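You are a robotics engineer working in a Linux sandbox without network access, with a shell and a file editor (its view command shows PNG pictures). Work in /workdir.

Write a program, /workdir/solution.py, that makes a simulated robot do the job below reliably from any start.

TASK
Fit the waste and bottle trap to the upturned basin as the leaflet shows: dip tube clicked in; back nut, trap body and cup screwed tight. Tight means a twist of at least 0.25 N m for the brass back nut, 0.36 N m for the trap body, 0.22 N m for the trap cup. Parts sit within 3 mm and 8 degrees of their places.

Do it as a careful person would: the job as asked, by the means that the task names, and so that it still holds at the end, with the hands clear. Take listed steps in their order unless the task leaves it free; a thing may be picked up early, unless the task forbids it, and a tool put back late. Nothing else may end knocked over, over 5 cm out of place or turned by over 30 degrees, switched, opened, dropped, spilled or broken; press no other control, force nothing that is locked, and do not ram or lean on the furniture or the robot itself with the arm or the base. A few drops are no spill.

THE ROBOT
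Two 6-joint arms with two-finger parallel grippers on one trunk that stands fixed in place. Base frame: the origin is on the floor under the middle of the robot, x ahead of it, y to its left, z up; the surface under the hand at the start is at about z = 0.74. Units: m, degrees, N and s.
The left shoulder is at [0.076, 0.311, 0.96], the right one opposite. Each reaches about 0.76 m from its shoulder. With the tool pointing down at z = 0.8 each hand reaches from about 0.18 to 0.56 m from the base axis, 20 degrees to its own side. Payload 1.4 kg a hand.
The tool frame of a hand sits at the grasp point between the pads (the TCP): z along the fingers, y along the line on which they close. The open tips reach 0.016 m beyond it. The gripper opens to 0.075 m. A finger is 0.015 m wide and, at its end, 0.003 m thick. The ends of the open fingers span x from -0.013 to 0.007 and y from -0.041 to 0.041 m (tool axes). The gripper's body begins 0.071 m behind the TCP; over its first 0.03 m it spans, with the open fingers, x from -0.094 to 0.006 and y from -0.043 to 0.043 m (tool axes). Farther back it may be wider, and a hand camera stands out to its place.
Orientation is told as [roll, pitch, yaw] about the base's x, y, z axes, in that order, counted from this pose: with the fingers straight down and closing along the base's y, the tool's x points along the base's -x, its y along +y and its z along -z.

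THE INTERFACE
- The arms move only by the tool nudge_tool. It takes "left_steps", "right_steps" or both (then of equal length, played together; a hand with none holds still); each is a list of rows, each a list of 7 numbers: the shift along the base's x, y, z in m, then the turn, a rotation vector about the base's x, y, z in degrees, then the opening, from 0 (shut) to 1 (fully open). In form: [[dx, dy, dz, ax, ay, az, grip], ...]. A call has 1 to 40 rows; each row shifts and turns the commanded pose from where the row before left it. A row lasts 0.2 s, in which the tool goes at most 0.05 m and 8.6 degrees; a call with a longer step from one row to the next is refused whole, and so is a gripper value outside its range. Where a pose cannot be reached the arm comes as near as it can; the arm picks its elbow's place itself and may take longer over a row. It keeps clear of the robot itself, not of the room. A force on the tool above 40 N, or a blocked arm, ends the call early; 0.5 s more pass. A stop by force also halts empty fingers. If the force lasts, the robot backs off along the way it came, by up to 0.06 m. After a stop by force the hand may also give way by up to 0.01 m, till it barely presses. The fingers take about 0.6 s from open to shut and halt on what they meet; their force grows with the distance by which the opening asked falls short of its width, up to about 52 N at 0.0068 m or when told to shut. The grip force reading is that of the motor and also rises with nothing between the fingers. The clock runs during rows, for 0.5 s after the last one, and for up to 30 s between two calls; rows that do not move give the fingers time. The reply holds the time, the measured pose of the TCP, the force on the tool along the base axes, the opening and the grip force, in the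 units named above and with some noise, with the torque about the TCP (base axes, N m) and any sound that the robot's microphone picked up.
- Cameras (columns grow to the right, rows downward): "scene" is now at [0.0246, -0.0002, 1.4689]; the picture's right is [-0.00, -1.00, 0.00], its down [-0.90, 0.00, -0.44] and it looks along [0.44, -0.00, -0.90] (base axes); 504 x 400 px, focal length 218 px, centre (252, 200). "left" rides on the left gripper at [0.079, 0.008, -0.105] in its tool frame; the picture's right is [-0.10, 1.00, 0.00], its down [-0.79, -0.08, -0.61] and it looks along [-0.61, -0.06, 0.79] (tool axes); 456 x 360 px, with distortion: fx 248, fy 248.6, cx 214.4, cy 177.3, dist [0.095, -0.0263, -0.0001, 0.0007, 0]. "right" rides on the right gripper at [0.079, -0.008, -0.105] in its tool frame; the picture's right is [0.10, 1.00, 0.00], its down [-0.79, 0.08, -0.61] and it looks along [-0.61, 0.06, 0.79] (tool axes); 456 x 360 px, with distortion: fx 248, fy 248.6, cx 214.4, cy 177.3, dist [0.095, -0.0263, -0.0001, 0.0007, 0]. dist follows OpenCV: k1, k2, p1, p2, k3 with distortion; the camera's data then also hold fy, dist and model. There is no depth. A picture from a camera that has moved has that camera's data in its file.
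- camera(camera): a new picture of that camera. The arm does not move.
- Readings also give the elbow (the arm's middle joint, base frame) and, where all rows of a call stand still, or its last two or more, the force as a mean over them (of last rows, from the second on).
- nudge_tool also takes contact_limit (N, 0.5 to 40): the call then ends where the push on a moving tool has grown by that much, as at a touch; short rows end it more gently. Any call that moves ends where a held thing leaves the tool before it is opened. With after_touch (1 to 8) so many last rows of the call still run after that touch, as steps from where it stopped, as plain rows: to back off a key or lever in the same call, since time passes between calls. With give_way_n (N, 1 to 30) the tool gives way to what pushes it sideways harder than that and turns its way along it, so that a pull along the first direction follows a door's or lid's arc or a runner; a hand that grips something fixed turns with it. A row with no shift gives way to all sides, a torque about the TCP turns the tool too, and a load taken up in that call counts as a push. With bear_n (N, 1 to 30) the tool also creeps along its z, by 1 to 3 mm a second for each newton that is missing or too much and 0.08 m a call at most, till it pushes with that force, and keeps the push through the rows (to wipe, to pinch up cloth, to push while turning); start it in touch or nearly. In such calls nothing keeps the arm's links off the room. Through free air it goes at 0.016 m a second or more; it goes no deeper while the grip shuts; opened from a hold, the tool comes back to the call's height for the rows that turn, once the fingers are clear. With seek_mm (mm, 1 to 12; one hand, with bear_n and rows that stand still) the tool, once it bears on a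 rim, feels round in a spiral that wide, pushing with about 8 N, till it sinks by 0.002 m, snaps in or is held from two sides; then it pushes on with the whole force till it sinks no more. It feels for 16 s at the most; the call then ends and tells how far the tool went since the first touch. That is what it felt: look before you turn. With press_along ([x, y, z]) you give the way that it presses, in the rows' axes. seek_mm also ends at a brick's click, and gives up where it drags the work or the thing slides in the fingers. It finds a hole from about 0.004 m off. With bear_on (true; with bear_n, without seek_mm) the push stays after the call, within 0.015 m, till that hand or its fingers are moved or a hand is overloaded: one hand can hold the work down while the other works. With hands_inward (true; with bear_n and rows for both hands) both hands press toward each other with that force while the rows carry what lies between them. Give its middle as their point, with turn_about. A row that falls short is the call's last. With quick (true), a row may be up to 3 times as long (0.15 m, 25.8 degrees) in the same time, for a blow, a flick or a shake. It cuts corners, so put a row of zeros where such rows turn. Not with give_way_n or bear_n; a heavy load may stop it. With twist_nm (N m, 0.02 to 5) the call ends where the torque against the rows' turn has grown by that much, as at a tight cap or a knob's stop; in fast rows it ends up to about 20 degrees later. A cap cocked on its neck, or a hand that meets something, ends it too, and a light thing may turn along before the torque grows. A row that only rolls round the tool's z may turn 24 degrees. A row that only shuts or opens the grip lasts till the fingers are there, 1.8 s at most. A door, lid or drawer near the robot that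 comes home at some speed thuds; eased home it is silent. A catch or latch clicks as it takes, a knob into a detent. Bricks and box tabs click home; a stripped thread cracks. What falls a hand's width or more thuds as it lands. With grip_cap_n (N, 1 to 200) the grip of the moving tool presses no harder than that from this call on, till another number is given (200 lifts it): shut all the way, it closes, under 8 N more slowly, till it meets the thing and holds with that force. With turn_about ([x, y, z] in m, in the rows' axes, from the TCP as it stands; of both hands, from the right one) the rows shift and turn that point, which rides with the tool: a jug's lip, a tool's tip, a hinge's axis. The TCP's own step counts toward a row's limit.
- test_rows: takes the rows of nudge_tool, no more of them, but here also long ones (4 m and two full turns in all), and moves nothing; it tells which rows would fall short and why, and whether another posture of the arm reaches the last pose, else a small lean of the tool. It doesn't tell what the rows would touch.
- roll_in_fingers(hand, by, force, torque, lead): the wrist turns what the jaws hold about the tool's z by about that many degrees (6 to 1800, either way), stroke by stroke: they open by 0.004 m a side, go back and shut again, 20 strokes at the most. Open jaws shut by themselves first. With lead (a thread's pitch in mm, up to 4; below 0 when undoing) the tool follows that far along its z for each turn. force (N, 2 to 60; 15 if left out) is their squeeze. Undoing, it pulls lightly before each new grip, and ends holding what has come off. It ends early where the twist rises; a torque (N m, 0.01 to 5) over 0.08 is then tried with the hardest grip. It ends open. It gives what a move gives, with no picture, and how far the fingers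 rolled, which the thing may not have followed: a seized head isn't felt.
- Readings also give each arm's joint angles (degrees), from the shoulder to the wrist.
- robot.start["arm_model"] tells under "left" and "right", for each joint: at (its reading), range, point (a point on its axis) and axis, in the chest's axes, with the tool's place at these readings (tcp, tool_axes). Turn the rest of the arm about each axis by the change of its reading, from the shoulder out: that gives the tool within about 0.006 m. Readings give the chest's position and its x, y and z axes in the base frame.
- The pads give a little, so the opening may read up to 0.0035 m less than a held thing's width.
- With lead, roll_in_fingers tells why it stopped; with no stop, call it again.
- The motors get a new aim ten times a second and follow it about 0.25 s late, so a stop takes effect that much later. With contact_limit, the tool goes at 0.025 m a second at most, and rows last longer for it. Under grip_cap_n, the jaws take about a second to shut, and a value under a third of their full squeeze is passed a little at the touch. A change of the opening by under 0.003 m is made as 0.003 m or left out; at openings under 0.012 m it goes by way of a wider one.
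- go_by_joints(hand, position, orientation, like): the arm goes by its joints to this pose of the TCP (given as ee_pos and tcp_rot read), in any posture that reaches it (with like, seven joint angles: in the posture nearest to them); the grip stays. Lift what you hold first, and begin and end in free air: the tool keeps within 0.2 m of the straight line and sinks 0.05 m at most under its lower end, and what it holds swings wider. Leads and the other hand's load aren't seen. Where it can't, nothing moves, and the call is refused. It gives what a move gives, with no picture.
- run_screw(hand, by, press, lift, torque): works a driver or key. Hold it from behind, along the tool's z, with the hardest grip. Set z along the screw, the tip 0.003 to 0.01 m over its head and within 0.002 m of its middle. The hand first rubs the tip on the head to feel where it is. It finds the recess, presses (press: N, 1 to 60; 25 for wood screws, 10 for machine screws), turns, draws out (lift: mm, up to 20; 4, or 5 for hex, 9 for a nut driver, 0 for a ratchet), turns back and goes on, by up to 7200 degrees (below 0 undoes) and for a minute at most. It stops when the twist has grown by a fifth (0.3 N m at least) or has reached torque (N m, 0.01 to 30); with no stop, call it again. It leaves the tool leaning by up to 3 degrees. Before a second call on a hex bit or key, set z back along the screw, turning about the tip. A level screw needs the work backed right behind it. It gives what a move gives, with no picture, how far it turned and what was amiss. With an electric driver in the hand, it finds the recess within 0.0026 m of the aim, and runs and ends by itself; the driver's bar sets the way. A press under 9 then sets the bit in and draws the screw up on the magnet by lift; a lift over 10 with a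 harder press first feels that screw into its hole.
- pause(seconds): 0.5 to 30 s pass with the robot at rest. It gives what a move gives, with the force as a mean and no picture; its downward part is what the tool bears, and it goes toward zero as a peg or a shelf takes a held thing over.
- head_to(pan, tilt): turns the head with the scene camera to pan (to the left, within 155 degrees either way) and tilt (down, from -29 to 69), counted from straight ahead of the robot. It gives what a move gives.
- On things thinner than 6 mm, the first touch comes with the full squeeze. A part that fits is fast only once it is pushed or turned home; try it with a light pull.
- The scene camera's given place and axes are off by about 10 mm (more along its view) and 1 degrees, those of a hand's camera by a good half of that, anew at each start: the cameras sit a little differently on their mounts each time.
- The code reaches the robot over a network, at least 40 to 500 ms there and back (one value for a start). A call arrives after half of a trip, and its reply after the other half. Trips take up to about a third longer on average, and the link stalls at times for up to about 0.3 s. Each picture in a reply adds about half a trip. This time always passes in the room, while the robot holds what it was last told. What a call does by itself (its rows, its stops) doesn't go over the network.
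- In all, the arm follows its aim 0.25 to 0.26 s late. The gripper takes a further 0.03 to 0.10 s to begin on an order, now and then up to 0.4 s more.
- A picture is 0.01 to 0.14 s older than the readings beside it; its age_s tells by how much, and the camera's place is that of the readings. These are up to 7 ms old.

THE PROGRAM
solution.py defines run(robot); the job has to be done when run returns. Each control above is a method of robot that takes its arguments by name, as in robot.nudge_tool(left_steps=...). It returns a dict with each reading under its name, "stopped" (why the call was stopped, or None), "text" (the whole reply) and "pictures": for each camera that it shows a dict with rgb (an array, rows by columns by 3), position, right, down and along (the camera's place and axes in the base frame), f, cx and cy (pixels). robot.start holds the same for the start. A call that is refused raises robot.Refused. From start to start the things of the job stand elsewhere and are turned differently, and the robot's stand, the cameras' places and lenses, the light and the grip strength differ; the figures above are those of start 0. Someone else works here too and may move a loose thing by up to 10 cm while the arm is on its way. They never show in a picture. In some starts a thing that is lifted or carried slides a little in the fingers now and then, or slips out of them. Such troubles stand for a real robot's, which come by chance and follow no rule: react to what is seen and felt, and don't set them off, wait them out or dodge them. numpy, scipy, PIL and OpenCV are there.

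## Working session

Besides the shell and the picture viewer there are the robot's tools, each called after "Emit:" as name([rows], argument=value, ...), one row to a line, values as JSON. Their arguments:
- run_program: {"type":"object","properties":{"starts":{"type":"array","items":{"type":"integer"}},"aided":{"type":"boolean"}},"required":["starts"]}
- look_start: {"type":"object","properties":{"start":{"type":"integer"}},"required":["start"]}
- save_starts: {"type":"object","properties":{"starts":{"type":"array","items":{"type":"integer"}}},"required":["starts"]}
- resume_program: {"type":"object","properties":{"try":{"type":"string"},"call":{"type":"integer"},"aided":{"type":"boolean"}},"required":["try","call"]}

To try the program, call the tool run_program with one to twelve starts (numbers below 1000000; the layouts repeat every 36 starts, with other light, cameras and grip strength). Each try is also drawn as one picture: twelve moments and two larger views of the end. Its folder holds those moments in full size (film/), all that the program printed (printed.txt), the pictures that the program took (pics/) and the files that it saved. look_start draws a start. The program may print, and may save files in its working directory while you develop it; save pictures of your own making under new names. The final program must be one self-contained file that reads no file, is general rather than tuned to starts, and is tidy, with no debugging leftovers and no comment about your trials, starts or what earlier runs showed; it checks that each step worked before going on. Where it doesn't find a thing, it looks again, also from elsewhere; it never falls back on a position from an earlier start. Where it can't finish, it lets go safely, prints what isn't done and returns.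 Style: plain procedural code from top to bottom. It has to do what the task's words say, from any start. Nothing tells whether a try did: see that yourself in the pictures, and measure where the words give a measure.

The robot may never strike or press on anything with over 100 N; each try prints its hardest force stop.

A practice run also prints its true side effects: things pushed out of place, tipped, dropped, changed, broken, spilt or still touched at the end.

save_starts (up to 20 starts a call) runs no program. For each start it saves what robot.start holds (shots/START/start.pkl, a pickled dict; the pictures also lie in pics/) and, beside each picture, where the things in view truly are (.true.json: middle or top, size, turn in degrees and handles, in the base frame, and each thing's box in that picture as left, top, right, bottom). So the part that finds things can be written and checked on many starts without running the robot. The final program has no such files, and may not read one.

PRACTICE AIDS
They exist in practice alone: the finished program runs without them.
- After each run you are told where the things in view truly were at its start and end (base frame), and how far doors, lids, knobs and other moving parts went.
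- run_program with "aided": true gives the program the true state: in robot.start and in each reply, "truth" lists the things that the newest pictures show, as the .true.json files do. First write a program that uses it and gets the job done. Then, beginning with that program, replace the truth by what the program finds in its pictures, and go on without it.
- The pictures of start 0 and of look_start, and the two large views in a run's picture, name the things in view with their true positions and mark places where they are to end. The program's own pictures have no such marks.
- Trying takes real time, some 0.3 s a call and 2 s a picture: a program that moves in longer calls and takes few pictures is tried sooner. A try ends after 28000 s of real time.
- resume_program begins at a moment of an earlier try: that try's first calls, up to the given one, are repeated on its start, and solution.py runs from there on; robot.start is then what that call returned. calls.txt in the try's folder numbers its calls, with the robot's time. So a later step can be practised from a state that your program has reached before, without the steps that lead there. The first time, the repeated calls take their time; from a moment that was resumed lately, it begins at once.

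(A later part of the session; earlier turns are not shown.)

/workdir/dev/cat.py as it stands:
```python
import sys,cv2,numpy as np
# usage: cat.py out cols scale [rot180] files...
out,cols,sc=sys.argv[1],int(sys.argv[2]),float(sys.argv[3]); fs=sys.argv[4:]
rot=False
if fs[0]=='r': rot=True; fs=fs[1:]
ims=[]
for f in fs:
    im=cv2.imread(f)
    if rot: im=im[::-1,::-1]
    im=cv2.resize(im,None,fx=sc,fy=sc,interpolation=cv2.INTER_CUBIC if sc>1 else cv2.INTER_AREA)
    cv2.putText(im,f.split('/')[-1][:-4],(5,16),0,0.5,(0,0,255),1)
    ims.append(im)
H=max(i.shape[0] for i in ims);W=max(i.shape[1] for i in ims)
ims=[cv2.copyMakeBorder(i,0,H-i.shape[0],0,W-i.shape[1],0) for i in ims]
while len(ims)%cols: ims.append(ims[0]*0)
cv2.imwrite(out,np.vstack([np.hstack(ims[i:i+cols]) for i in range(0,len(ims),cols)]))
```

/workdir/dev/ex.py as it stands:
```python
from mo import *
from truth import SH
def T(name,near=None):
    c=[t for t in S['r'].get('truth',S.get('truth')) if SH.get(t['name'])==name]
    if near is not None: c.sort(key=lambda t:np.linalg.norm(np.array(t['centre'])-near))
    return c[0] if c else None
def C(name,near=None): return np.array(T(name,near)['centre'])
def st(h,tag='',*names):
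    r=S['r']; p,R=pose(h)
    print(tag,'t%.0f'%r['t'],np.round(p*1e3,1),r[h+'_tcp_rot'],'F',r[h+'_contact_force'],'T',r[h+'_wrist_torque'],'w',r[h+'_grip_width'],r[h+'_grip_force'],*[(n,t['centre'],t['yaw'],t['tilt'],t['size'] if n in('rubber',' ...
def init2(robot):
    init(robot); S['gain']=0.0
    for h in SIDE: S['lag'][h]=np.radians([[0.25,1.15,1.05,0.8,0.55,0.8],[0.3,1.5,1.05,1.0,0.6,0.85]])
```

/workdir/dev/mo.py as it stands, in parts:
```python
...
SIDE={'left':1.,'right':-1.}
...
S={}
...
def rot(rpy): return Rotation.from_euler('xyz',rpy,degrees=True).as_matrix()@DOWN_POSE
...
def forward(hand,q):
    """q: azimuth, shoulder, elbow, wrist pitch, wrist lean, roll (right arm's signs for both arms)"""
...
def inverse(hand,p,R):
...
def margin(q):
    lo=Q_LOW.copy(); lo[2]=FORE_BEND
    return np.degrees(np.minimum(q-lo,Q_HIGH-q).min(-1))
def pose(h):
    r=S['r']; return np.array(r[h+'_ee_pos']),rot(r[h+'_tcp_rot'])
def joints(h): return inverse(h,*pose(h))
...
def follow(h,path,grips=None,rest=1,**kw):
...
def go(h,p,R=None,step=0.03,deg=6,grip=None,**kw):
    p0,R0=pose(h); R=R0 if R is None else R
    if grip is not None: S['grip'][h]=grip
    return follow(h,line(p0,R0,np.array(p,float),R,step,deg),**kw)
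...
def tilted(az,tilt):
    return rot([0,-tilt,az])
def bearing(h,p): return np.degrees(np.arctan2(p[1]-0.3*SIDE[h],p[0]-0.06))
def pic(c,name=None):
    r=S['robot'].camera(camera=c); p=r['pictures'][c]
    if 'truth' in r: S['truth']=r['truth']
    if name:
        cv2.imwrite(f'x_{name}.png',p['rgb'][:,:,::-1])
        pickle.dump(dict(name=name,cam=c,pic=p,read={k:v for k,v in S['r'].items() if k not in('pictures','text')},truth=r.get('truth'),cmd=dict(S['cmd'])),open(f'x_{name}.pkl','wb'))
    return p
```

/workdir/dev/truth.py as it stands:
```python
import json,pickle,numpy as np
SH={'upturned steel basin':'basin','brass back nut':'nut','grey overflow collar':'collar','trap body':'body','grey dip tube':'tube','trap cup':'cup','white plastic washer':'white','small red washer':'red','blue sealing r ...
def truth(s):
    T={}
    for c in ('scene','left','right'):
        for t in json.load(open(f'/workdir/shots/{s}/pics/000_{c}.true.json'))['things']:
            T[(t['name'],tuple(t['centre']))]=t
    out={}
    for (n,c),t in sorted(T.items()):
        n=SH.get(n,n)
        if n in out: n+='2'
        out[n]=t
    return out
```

View /workdir/dev/z.png

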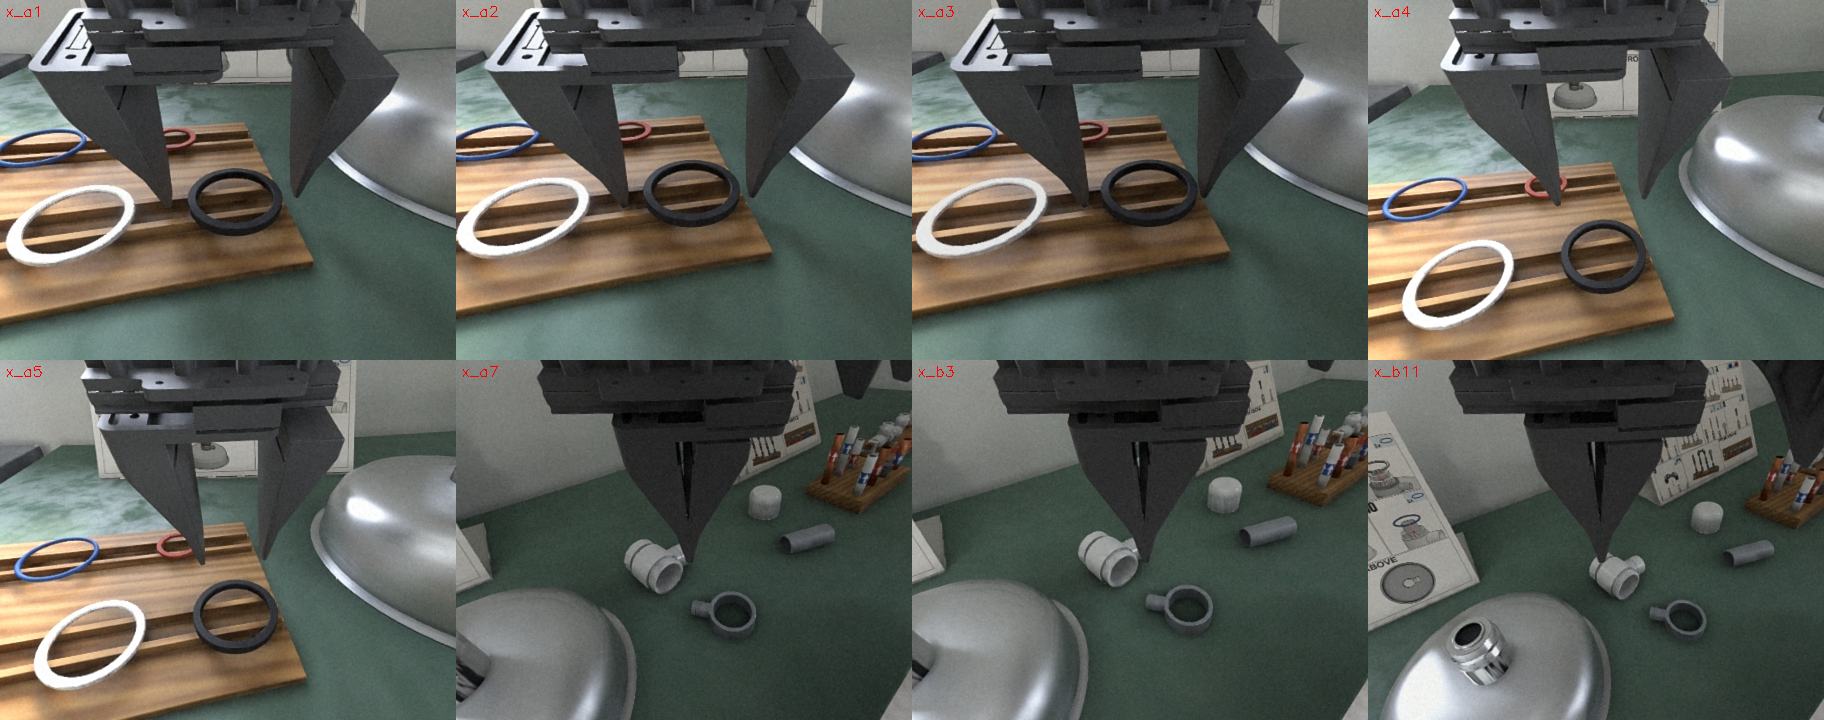

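```bash
cd /workdir
cat >> dev/ex.py <<'E'
def say(*a):
    with open('log.txt','a') as f: __builtins__['print'](*a,file=f)
import mo; mo.print=say; print=say
def swing(h,q1,deg=7):
    q0=joints(h); n=int(np.degrees(abs(q1-q0).max())/deg)+1
    p,R=forward(h,q0+(q1-q0)*np.linspace(0,1,n+1)[1:,None])
    return follow(h,list(zip(p,R)))
def park(h): swing(h,np.radians([65*SIDE[h],-10,100,80,90,0]))
def least_tilt(h,p,lo=0,az=None,m=6):
    for t in range(lo,80,3):
        R=tilted(bearing(h,p) if az is None else az,t)
        if margin(inverse(h,p,R))>m and np.degrees(inverse(h,p,R)[2])>32: return t
def travel(h,p,R,z=0.98):
    p=np.array(p,float); p0,R0=pose(h); via=[]
    for a,Ra in((p0,R0),(p,R)):
        b=np.array([a[0],a[1],max(z,a[2])]); q=inverse(h,b,Ra)
        while margin(q)<4:
            s=np.array([0.06,0.3*SIDE[h],b[2]]); d=b-s; n=np.linalg.norm(d)
            b=b+d/n*(0.01 if n<0.3 else -0.01); q=inverse(h,b,Ra)
        via.append((b,Ra,q))
    if np.linalg.norm(via[0][0]-p0)>0.005: go(h,*via[0][:2])
    swing(h,via[1][2]); go(h,p,R)
E
cat > solution.py <<'E'
import sys; sys.path.insert(0,'/workdir/dev')
from ex import *
def run(robot):
    init2(robot); rng=np.random.default_rng(int(abs(robot.start['left_ee_pos'][0])*1e4))
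    park('left'); park('right'); pic('left','park_l'); pic('right','park_r')
    S['r']=robot.head_to(pan=0,tilt=55); pic('scene','head')
    S['r']['truth']=S['truth']
    pos={n:C(n) for n in('basin','white','blue','collar','nut','body','tube','cup') if T(n)}
    w=pos['basin'].copy(); w[2]=0.872
    for h,names in(('left',('white','blue')),('right',('collar','nut','body','tube','cup'))):
        for n in names:
            if n not in pos: continue
            c=T(n)['centre'] if T(n) else pos[n]
            p=np.array([c[0],c[1],2*c[2]-0.74+0.045]) if h=='right' else np.array(c)+[0,0,0.06]
            r=np.hypot(p[0]-0.06,p[1]-0.3*SIDE[h])
            t=least_tilt(h,p,int(rng.uniform(0,30)) if r>0.33 else 0)
            if t is None or t>50: 
                p[:2]-=(p[:2]-[0.06,0.3*SIDE[h]])/r*0.05; t=least_tilt(h,p,30)
            az=bearing(h,p)+(rng.uniform(-40,40) if 0.25<r<0.5 else 0)
            if margin(inverse(h,p,tilted(az,t)))<4: az=bearing(h,p)
            travel(h,p,tilted(az,t),0.93); pic(h,f'{h}_{n}')
        for k,(dz,lo,daz) in enumerate([(0.05,0,0),(0.03,30,-25),(0.03,30,25),(0.04,50,0)]):
            p=w+[0,0,dz]; az=bearing(h,p)+daz; t=least_tilt(h,p,lo,az)
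            if t is None: continue
            if k==0: travel(h,p,tilted(az,t))
            else: go(h,p,tilted(az,t))
            pic(h,f'{h}_waste{k}')
        go(h,pose(h)[0]+[-0.08,0.08*SIDE[h],0.06]); park(h)
E
```

```text
(no output)
```

Emit:
run_program(starts=[0,2,5,9], aided=true)

```text
start 0: the program ran to its end; ended at 67 s after 56 calls; force stops 0; side effects: none; picture: runs/009_start0/film.png
truly, at the start (base frame, m): upturned steel basin middle [0.422, 0.043, 0.806], turned -89.0 degrees; thick rubber washer middle [0.347, 0.449, 0.757], turned -87.0 degrees; grey overflow collar middle [0.349, -0.194, 0.75], turned 37.0 degrees; thick rubber washer middle [0.356, 0.269, 0.757], turned -87.0 degrees; white plastic washer middle [0.351, 0.359, 0.755], turned -87.0 degrees; small red washer middle [0.446, 0.313, 0.755], turned -87.0 degrees; blue sealing ring middle [0.441, 0.413, 0.756], turned -87.0 degrees; brass back nut middle [0.208, -0.005, 0.745], turned -32.0 degrees; trap body middle [0.466, -0.178, 0.766], turned -84.0 degrees; grey dip tube middle [0.359, -0.393, 0.756], turned -20.0 degrees; trap cup middle [0.473, -0.427, 0.764], turned -47.0 degrees; washer board middle [0.397, 0.361, 0.747], turned -87.0 degrees
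truly, at the end (base frame, m): upturned steel basin middle [0.422, 0.043, 0.806], turned -89.0 degrees; thick rubber washer middle [0.347, 0.449, 0.757], turned -87.0 degrees; grey overflow collar middle [0.349, -0.194, 0.75], turned 37.0 degrees; thick rubber washer middle [0.356, 0.269, 0.757], turned -87.0 degrees; white plastic washer middle [0.351, 0.359, 0.755], turned -87.0 degrees; small red washer middle [0.446, 0.313, 0.755], turned -87.0 degrees; blue sealing ring middle [0.441, 0.413, 0.756], turned -87.0 degrees; brass back nut middle [0.208, -0.005, 0.745], turned -32.0 degrees; trap body middle [0.466, -0.178, 0.766], turned -84.0 degrees; grey dip tube middle [0.359, -0.393, 0.756], turned -20.0 degrees; trap cup middle [0.473, -0.427, 0.764], turned -47.0 degrees; washer board middle [0.397, 0.361, 0.747], turned -87.0 degrees

start 2: the program ran to its end; ended at 89 s after 52 calls; force stops 0; side effects: none; picture: runs/009_start2/film.png
truly, at the start (base frame, m): upturned steel basin middle [0.48, -0.015, 0.806], turned -5.0 degrees; thick rubber washer middle [0.465, 0.395, 0.757], turned -65.0 degrees; grey overflow collar middle [0.761, -0.215, 0.75], turned 129.0 degrees; thick rubber washer middle [0.54, 0.231, 0.757], turned -65.0 degrees; white plastic washer middle [0.502, 0.313, 0.755], turned -65.0 degrees; blue sealing ring middle [0.565, 0.397, 0.756], turned -65.0 degrees; brass back nut middle [0.443, -0.452, 0.745], turned 179.0 degrees; trap body middle [0.536, -0.242, 0.766], turned 36.0 degrees; grey dip tube middle [0.696, -0.076, 0.756], turned -94.0 degrees; trap cup middle [0.548, -0.47, 0.764], turned -141.0 degrees; blue taped plastic pipe middle [0.518, -0.615, 0.792], turned -90.0 degrees;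 washer board middle [0.544, 0.332, 0.747], turned -65.0 degrees; long copper pipe middle [0.582, -0.615, 0.804], turned -90.0 degrees; long plastic pipe middle [0.582, -0.665, 0.804], turned -90.0 degrees; pipe stand middle [0.55, -0.69, 0.753], turned -90.0 degrees
truly, at the end (base frame, m): upturned steel basin middle [0.48, -0.015, 0.806], turned -5.0 degrees; thick rubber washer middle [0.465, 0.395, 0.757], turned -65.0 degrees; grey overflow collar middle [0.761, -0.215, 0.75], turned 129.0 degrees; thick rubber washer middle [0.54, 0.231, 0.757], turned -65.0 degrees; white plastic washer middle [0.502, 0.313, 0.755], turned -65.0 degrees; brass back nut middle [0.443, -0.452, 0.745], turned 179.0 degrees; trap body middle [0.536, -0.242, 0.766], turned 36.0 degrees; grey dip tube middle [0.696, -0.076, 0.756], turned -94.0 degrees; trap cup middle [0.548, -0.47, 0.764], turned -141.0 degrees

start 5: the program ran to its end; ended at 101 s after 56 calls; force stops 0; side effects: none; picture: runs/009_start5/film.png
truly, at the start (base frame, m): upturned steel basin middle [0.53, 0.04, 0.806], turned -90.0 degrees; thick rubber washer middle [0.436, 0.466, 0.757], turned -82.0 degrees; grey overflow collar middle [0.341, 0.056, 0.75], turned -117.0 degrees; thick rubber washer middle [0.462, 0.288, 0.757], turned -82.0 degrees; white plastic washer middle [0.449, 0.377, 0.755], turned -82.0 degrees; small red washer middle [0.547, 0.34, 0.755], turned -82.0 degrees; blue sealing ring middle [0.533, 0.439, 0.756], turned -82.0 degrees; brass back nut middle [0.576, -0.366, 0.745], turned 90.0 degrees; trap body middle [0.46, -0.196, 0.766], turned -91.0 degrees; grey dip tube middle [0.372, -0.435, 0.756], turned -100.0 degrees; trap cup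 middle [0.465, -0.287, 0.764], turned 129.0 degrees; washer board middle [0.494, 0.383, 0.747], turned -82.0 degrees
truly, at the end (base frame, m): upturned steel basin middle [0.53, 0.04, 0.806], turned -90.0 degrees; thick rubber washer middle [0.436, 0.466, 0.757], turned -82.0 degrees; grey overflow collar middle [0.329, 0.084, 0.75], turned -116.0 degrees; thick rubber washer middle [0.462, 0.288, 0.757], turned -82.0 degrees; white plastic washer middle [0.449, 0.377, 0.755], turned -82.0 degrees; small red washer middle [0.547, 0.34, 0.755], turned -82.0 degrees; blue sealing ring middle [0.533, 0.439, 0.756], turned -82.0 degrees; brass back nut middle [0.576, -0.366, 0.745], turned 90.0 degrees; trap body middle [0.46, -0.196, 0.766], turned -91.0 degrees; grey dip tube middle [0.372, -0.435, 0.756], turned -100.0 degrees; trap cup middle [0.465, -0.287, 0.764], turned 129.0 degrees; blue taped plastic pipe middle [0.468, -0.565, 0.792], turned -90.0 degrees; red taped copper pipe middle [0.468, -0.615, 0.792], turned -90.0 degrees; grey blanking plug middle [0.468, -0.665, 0.769], turned -90.0 degrees

start 9: the program ran to its end; ended at 94 s after 56 calls; force stops 0; side effects: none; picture: runs/009_start9/film.png
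truly, at the start (base frame, m): upturned steel basin middle [0.43, 0.09, 0.806], turned -90.0 degrees; thick rubber washer middle [0.361, 0.51, 0.757], turned -112.0 degrees; grey overflow collar middle [0.231, -0.063, 0.75], turned -73.0 degrees; thick rubber washer middle [0.294, 0.343, 0.757], turned -112.0 degrees; white plastic washer middle [0.328, 0.427, 0.755], turned -112.0 degrees; small red washer middle [0.394, 0.346, 0.755], turned -112.0 degrees; blue sealing ring middle [0.432, 0.439, 0.756], turned -112.0 degrees; brass back nut middle [0.305, -0.263, 0.745], turned -67.0 degrees; trap body middle [0.441, -0.166, 0.766], turned -44.0 degrees; grey dip tube middle [0.583, -0.237, 0.756], turned 93.0 degrees; trap cup middle [0.639, -0.027, 0.764], turned 130.0 degrees; washer board middle [0.37, 0.41, 0.747], turned -112.0 degrees
truly, at the end (base frame, m): upturned steel basin middle [0.43, 0.09, 0.806], turned -90.0 degrees; thick rubber washer middle [0.361, 0.51, 0.757], turned -112.0 degrees; grey overflow collar middle [0.231, -0.063, 0.75], turned -73.0 degrees; thick rubber washer middle [0.294, 0.343, 0.757], turned -112.0 degrees; white plastic washer middle [0.328, 0.427, 0.755], turned -112.0 degrees; small red washer middle [0.394, 0.346, 0.755], turned -112.0 degrees; blue sealing ring middle [0.432, 0.439, 0.756], turned -112.0 degrees; brass back nut middle [0.305, -0.263, 0.745], turned -67.0 degrees; trap body middle [0.441, -0.166, 0.766], turned -44.0 degrees; grey dip tube middle [0.583, -0.237, 0.756], turned 93.0 degrees; trap cup middle [0.639, -0.027, 0.764], turned 130.0 degrees; blue taped plastic pipe middle [0.368, -0.515, 0.792], turned -90.0 degrees; red taped copper pipe middle [0.368, -0.565, 0.792], turned -90.0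 degrees; grey blanking plug middle [0.368, -0.615, 0.769], turned -90.0 degrees; long copper pipe middle [0.432, -0.515, 0.804], turned -90.0 degrees; washer board middle [0.37, 0.41, 0.747], turned -112.0 degrees
```

```bash
cd /workdir; for R in $(ls -d runs/* | tail -4); do echo $R; cat $R/log.txt | cut -c1-200; done
```

```text
runs/009_start0
   !! right hand out of reach, approached as far as the arm can: row 3 (row 3: the arm would meet the robot's body; short by 0.006 m and 0.0 degrees)
   !! right hand out of reach, approached as far as the arm can: row 2 (row 2: joint 4 at its end (1 is at the shoulder); short by 0.01 m and 1.0 degrees)
   !! right hand out of reach, approached as far as the arm can: row 1 (row 1: joint 4 at its end (1 is at the shoulder); short by 0.033 m and 2.0 degrees)
   !! right hand out of reach, approached as far as the arm can: row 1 (row 1: joint 4 at its end (1 is at the shoulder); short by 0.044 m and 2.0 degrees)
   !! right hand out of reach, approached as far as the arm can: row 1 (row 1: joint 4 at its end (1 is at the shoulder); short by 0.022 m and 1.0 degrees)
   !! right hand out of reach, approached as far as the arm can: row 1 (row 1: joint 4 at its end (1 is at the shoulder); short by 0.027 m and 7.0 degrees)
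   !! right hand out of reach, approached as far as the arm can: row 1 (row 1: joint 4 at its end (1 is at the shoulder); short by 0.046 m and 2.0 degrees)
   margin 1.0105097084741437 [55.4591 25.7914 59.2231 86.9895 90.2564 -0.791 ]
   !! right hand out of reach, approached as far as the arm can: row 1 (row 1: joint 4 at its end (1 is at the shoulder); short by 0.02 m and 5.0 degrees)
   !! right hand out of reach, approached as far as the arm can: row 1 (row 1: joint 4 at its end (1 is at the shoulder); short by 0.035 m and 3.0 degrees)
   !! right hand out of reach, approached as far as the arm can: row 1 (row 1: joint 4 at its end (1 is at the shoulder); short by 0.045 m and 2.0 degrees)
   !! right hand out of reach, approached as far as the arm can: row 1 (row 1: joint 4 at its end (1 is at the shoulder); short by 0.037 m and 4.0 degrees)
   !! right hand out of reach, approached as far as the arm can: row 1 (row 1: joint 4 at its end (1 is at the shoulder); short by 0.033 m and 4.0 degrees)
   !! right hand out of reach, approached as far as the arm can: row 1 (row 1: joint 4 at its end (1 is at the shoulder); short by 0.035 m and 3.0 degrees)
   !! right hand out of reach, approached as far as the arm can: row 1 (row 1: joint 4 at its end (1 is at the shoulder); short by 0.033 m and 7.0 degrees)
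   !! right hand out of reach, approached as far as the arm can: row 1 (row 1: joint 4 at its end (1 is at the shoulder); short by 0.039 m and 3.0 degrees)
   margin -8.143519644364169 [79.3285  8.3564 65.8744 96.1435 91.8492 10.7728]
   !! right hand out of reach, approached as far as the arm can: row 1 (row 1: joint 4 at its end (1 is at the shoulder); short by 0.04 m and 6.0 degrees)
   margin 0.8923403981843389 [63.2067 25.3307 57.7546 87.1077 90.2351  1.3615]
   !! right hand out of reach, approached as far as the arm can: row 3 (row 3: joint 4 at its end (1 is at the shoulder); short by 0.01 m and 0.0 degrees)
runs/009_start2
runs/009_start5
   margin 1.6675458467380027 [34.7746 11.4751 79.7323 86.3325 90.6063 38.5331]
runs/009_start9cat: runs/009_start2/log.txt: No such file or directory
cat: runs/009_start9/log.txt: No such file or directory
```

```bash
cd /workdir; python3 dev/cat.py dev/z.png 5 0.8 r runs/009_start2/x_{right_collar,right_tube,right_body,left_waste0,right_waste1}.png runs/009_start5/x_{right_nut,right_cup,left_blue,left_waste3,right_waste0}.png runs/009_start9/x_{right_collar,left_white,park_l,left_waste2,right_waste2}.png; python3 dev/cat.py dev/z2.png 3 1 runs/009_start{2,5,9}/x_head.png
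```

```text
(no output)
```

View /workdir/dev/z.png

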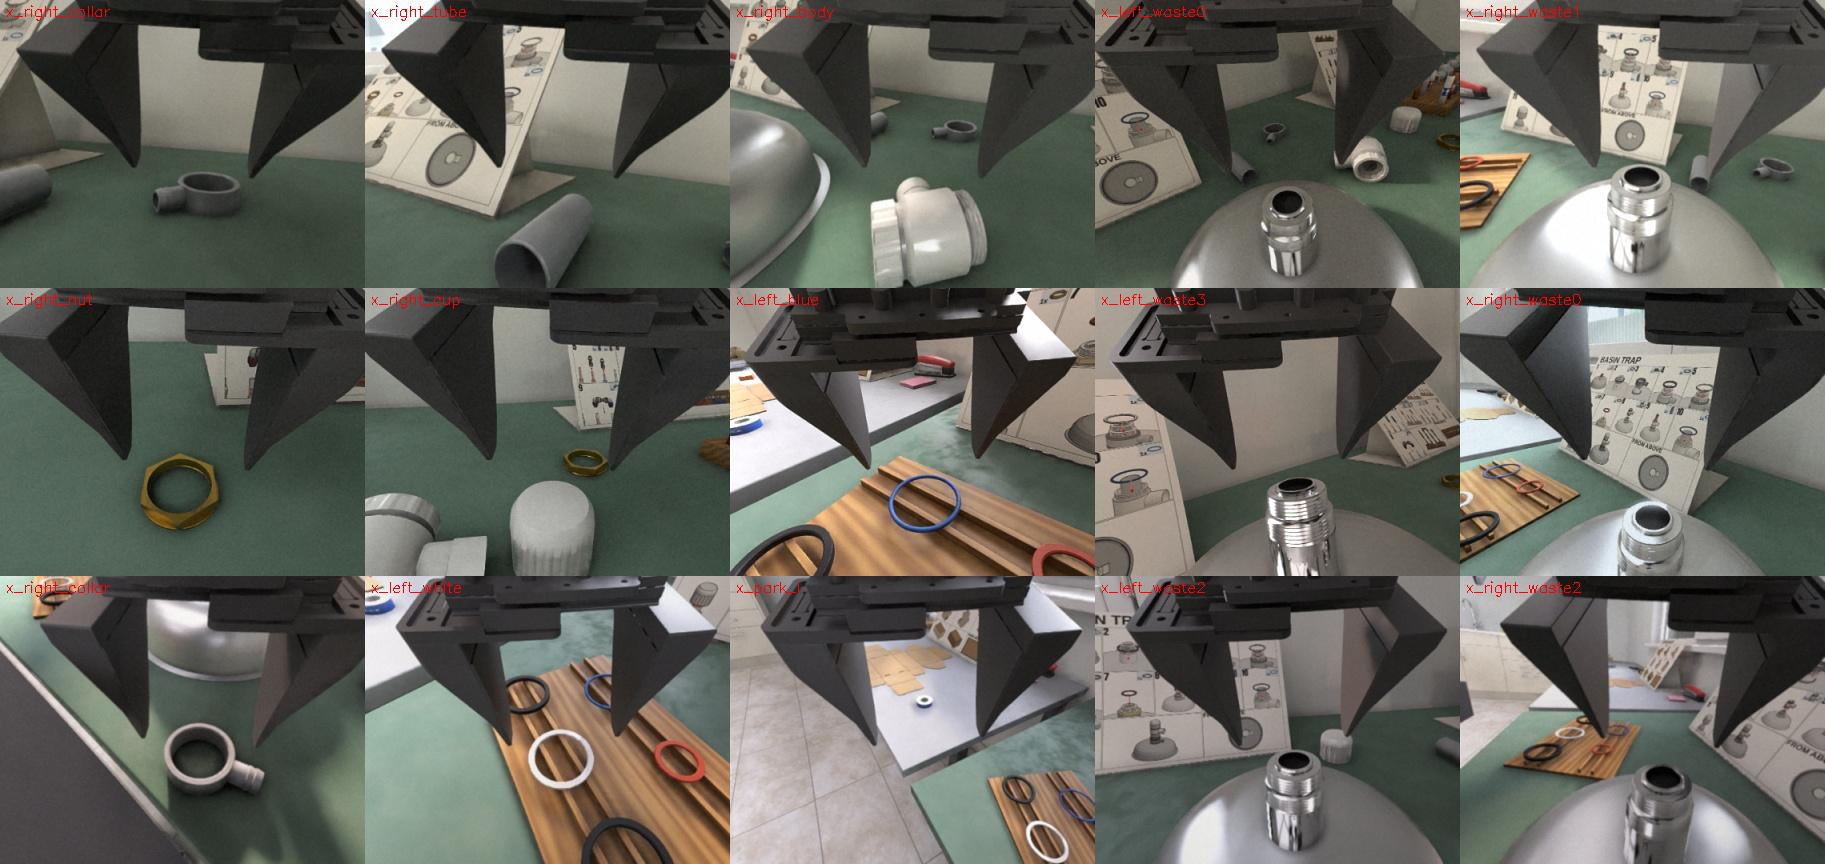

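View /workdir/dev/z2.png

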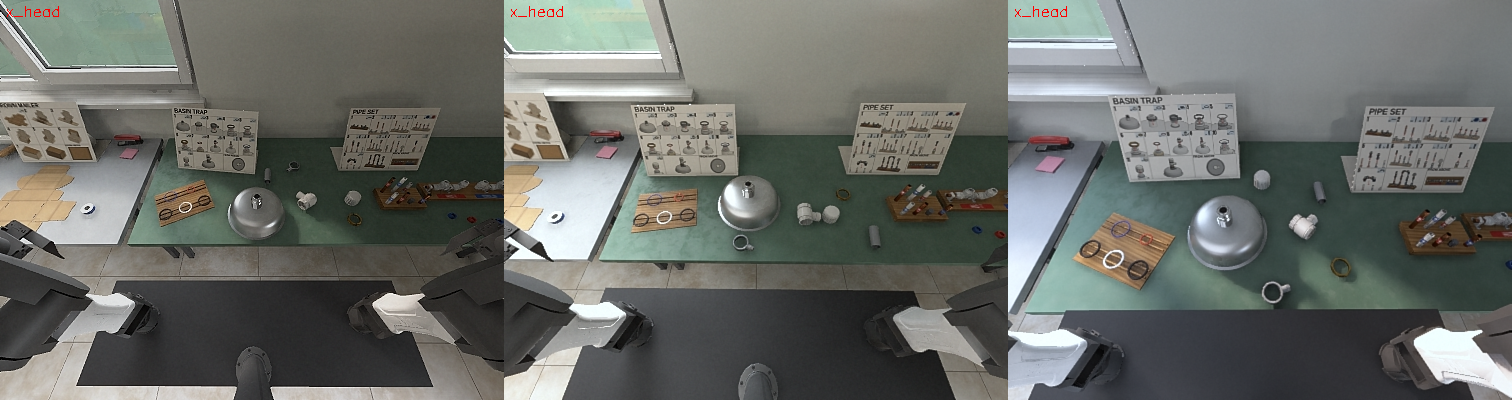

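```bash
cd /workdir; cat > dev/a4.py <<'E'
import sys; sys.path.insert(0,'dev')
from mo import *
rows=[]
for s in range(36):
    d=pickle.load(open(f'shots/{s}/start.pkl','rb'))
    for h in SIDE:
        p=d['pictures'][h];R=rot(d[h+'_tcp_rot']);t=np.array(d[h+'_ee_pos'])
        x=R.T@(p['position']-t);x[1]*=SIDE[h];al=R.T@p['along'];al[1]*=SIDE[h]
        rows.append(np.r_[x,al,p['f'],p['cx'],p['cy'],p['dist'][:2],d['pictures']['scene']['f'],p['rgb'].shape[:2],d['pictures']['scene']['position']])
rows=np.array(rows);print(rows.min(0),rows.max(0),rows[:,:6].std(0),sep='\n')
ims=[]
for f in ('runs/009_start5/x_left_waste3.png','runs/008_start0/x_a5.png'):
    im=cv2.imread(f); im=(255*(im/255.)**0.55).astype(np.uint8)[130:,:]
    ims.append(cv2.resize(im,None,fx=2,fy=2,interpolation=cv2.INTER_CUBIC))
cv2.imwrite('dev/z.png',np.hstack(ims))
E
python3 dev/a4.py
```

```text
[  0.0767   0.006   -0.1056  -0.6111  -0.0621   0.7893 248.     214.4    177.3      0.095   -0.0263 189.8    360.     456.       0.0207  -0.0203   1.4689]
[  0.0807   0.0091  -0.101   -0.6076  -0.0572   0.7922 248.     214.4    177.3      0.095   -0.0263 261.6    360.     456.       0.0398   0.0195   1.4898]
[0.0008 0.0008 0.0009 0.0008 0.001  0.0006]
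```

View /workdir/dev/z.png

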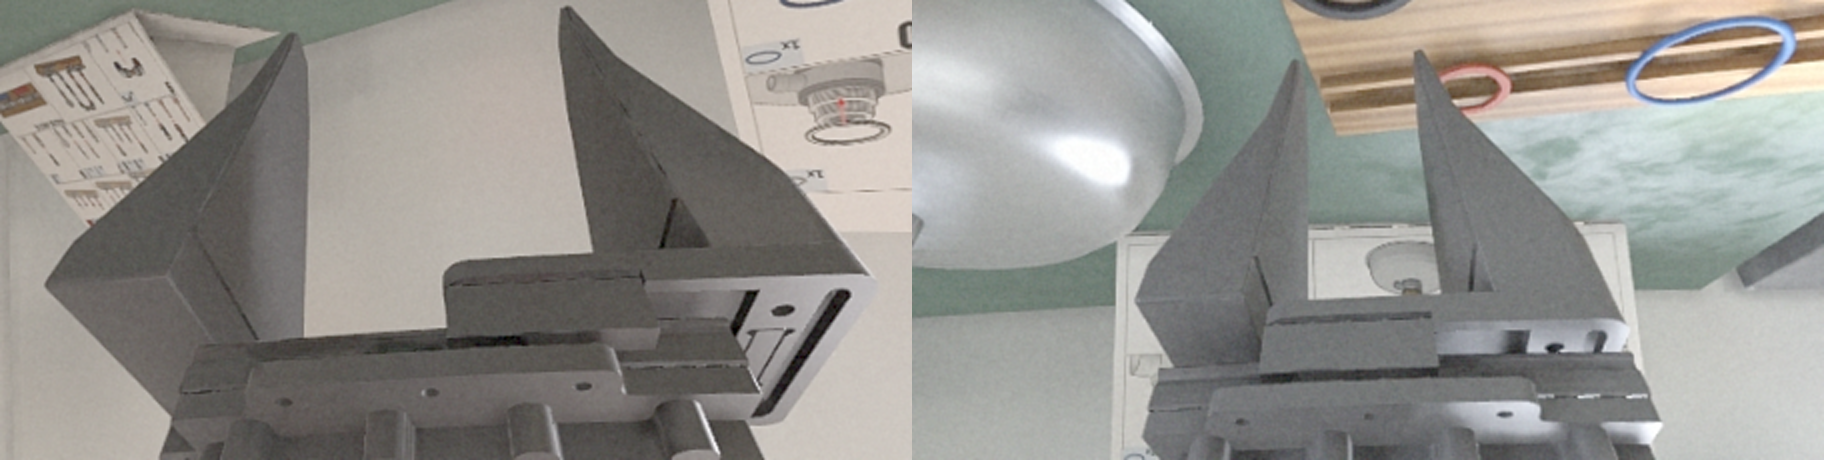

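```bash
cd /workdir; cat > dev/crop.py <<'E'
import sys,cv2,numpy as np
# crop.py out cols half scale file:x:y ... (coords in the rotated picture)
out,cols,hw,sc=sys.argv[1],int(sys.argv[2]),int(sys.argv[3]),float(sys.argv[4]); ims=[]
for a in sys.argv[5:]:
    f,x,y=a.split(':'); im=cv2.imread(f)[::-1,::-1]; x=int(x);y=int(y)
    im=cv2.copyMakeBorder(im,hw,hw,hw,hw,0)[y:y+2*hw,x:x+2*hw]
    im=(255*(im/255.)**0.8).astype(np.uint8)
    ims.append(cv2.resize(im,None,fx=sc,fy=sc,interpolation=cv2.INTER_CUBIC))
while len(ims)%cols: ims.append(ims[0]*0)
cv2.imwrite(out,np.vstack([np.hstack(ims[i:i+cols]) for i in range(0,len(ims),cols)]))
E
python3 dev/crop.py dev/z.png 4 75 3 runs/009_start5/x_right_nut.png:225:255 runs/009_start5/x_left_waste3.png:255:290 runs/009_start2/x_right_waste1.png:225:270 runs/009_start2/x_right_body.png:250:290 runs/009_start9/x_right_collar.png:262:230 runs/009_start5/x_right_cup.png:235:290 runs/009_start0/x_right_body.png:240:280 runs/009_start9/x_right_tube.png:240:280
```

```text
(no output)
```

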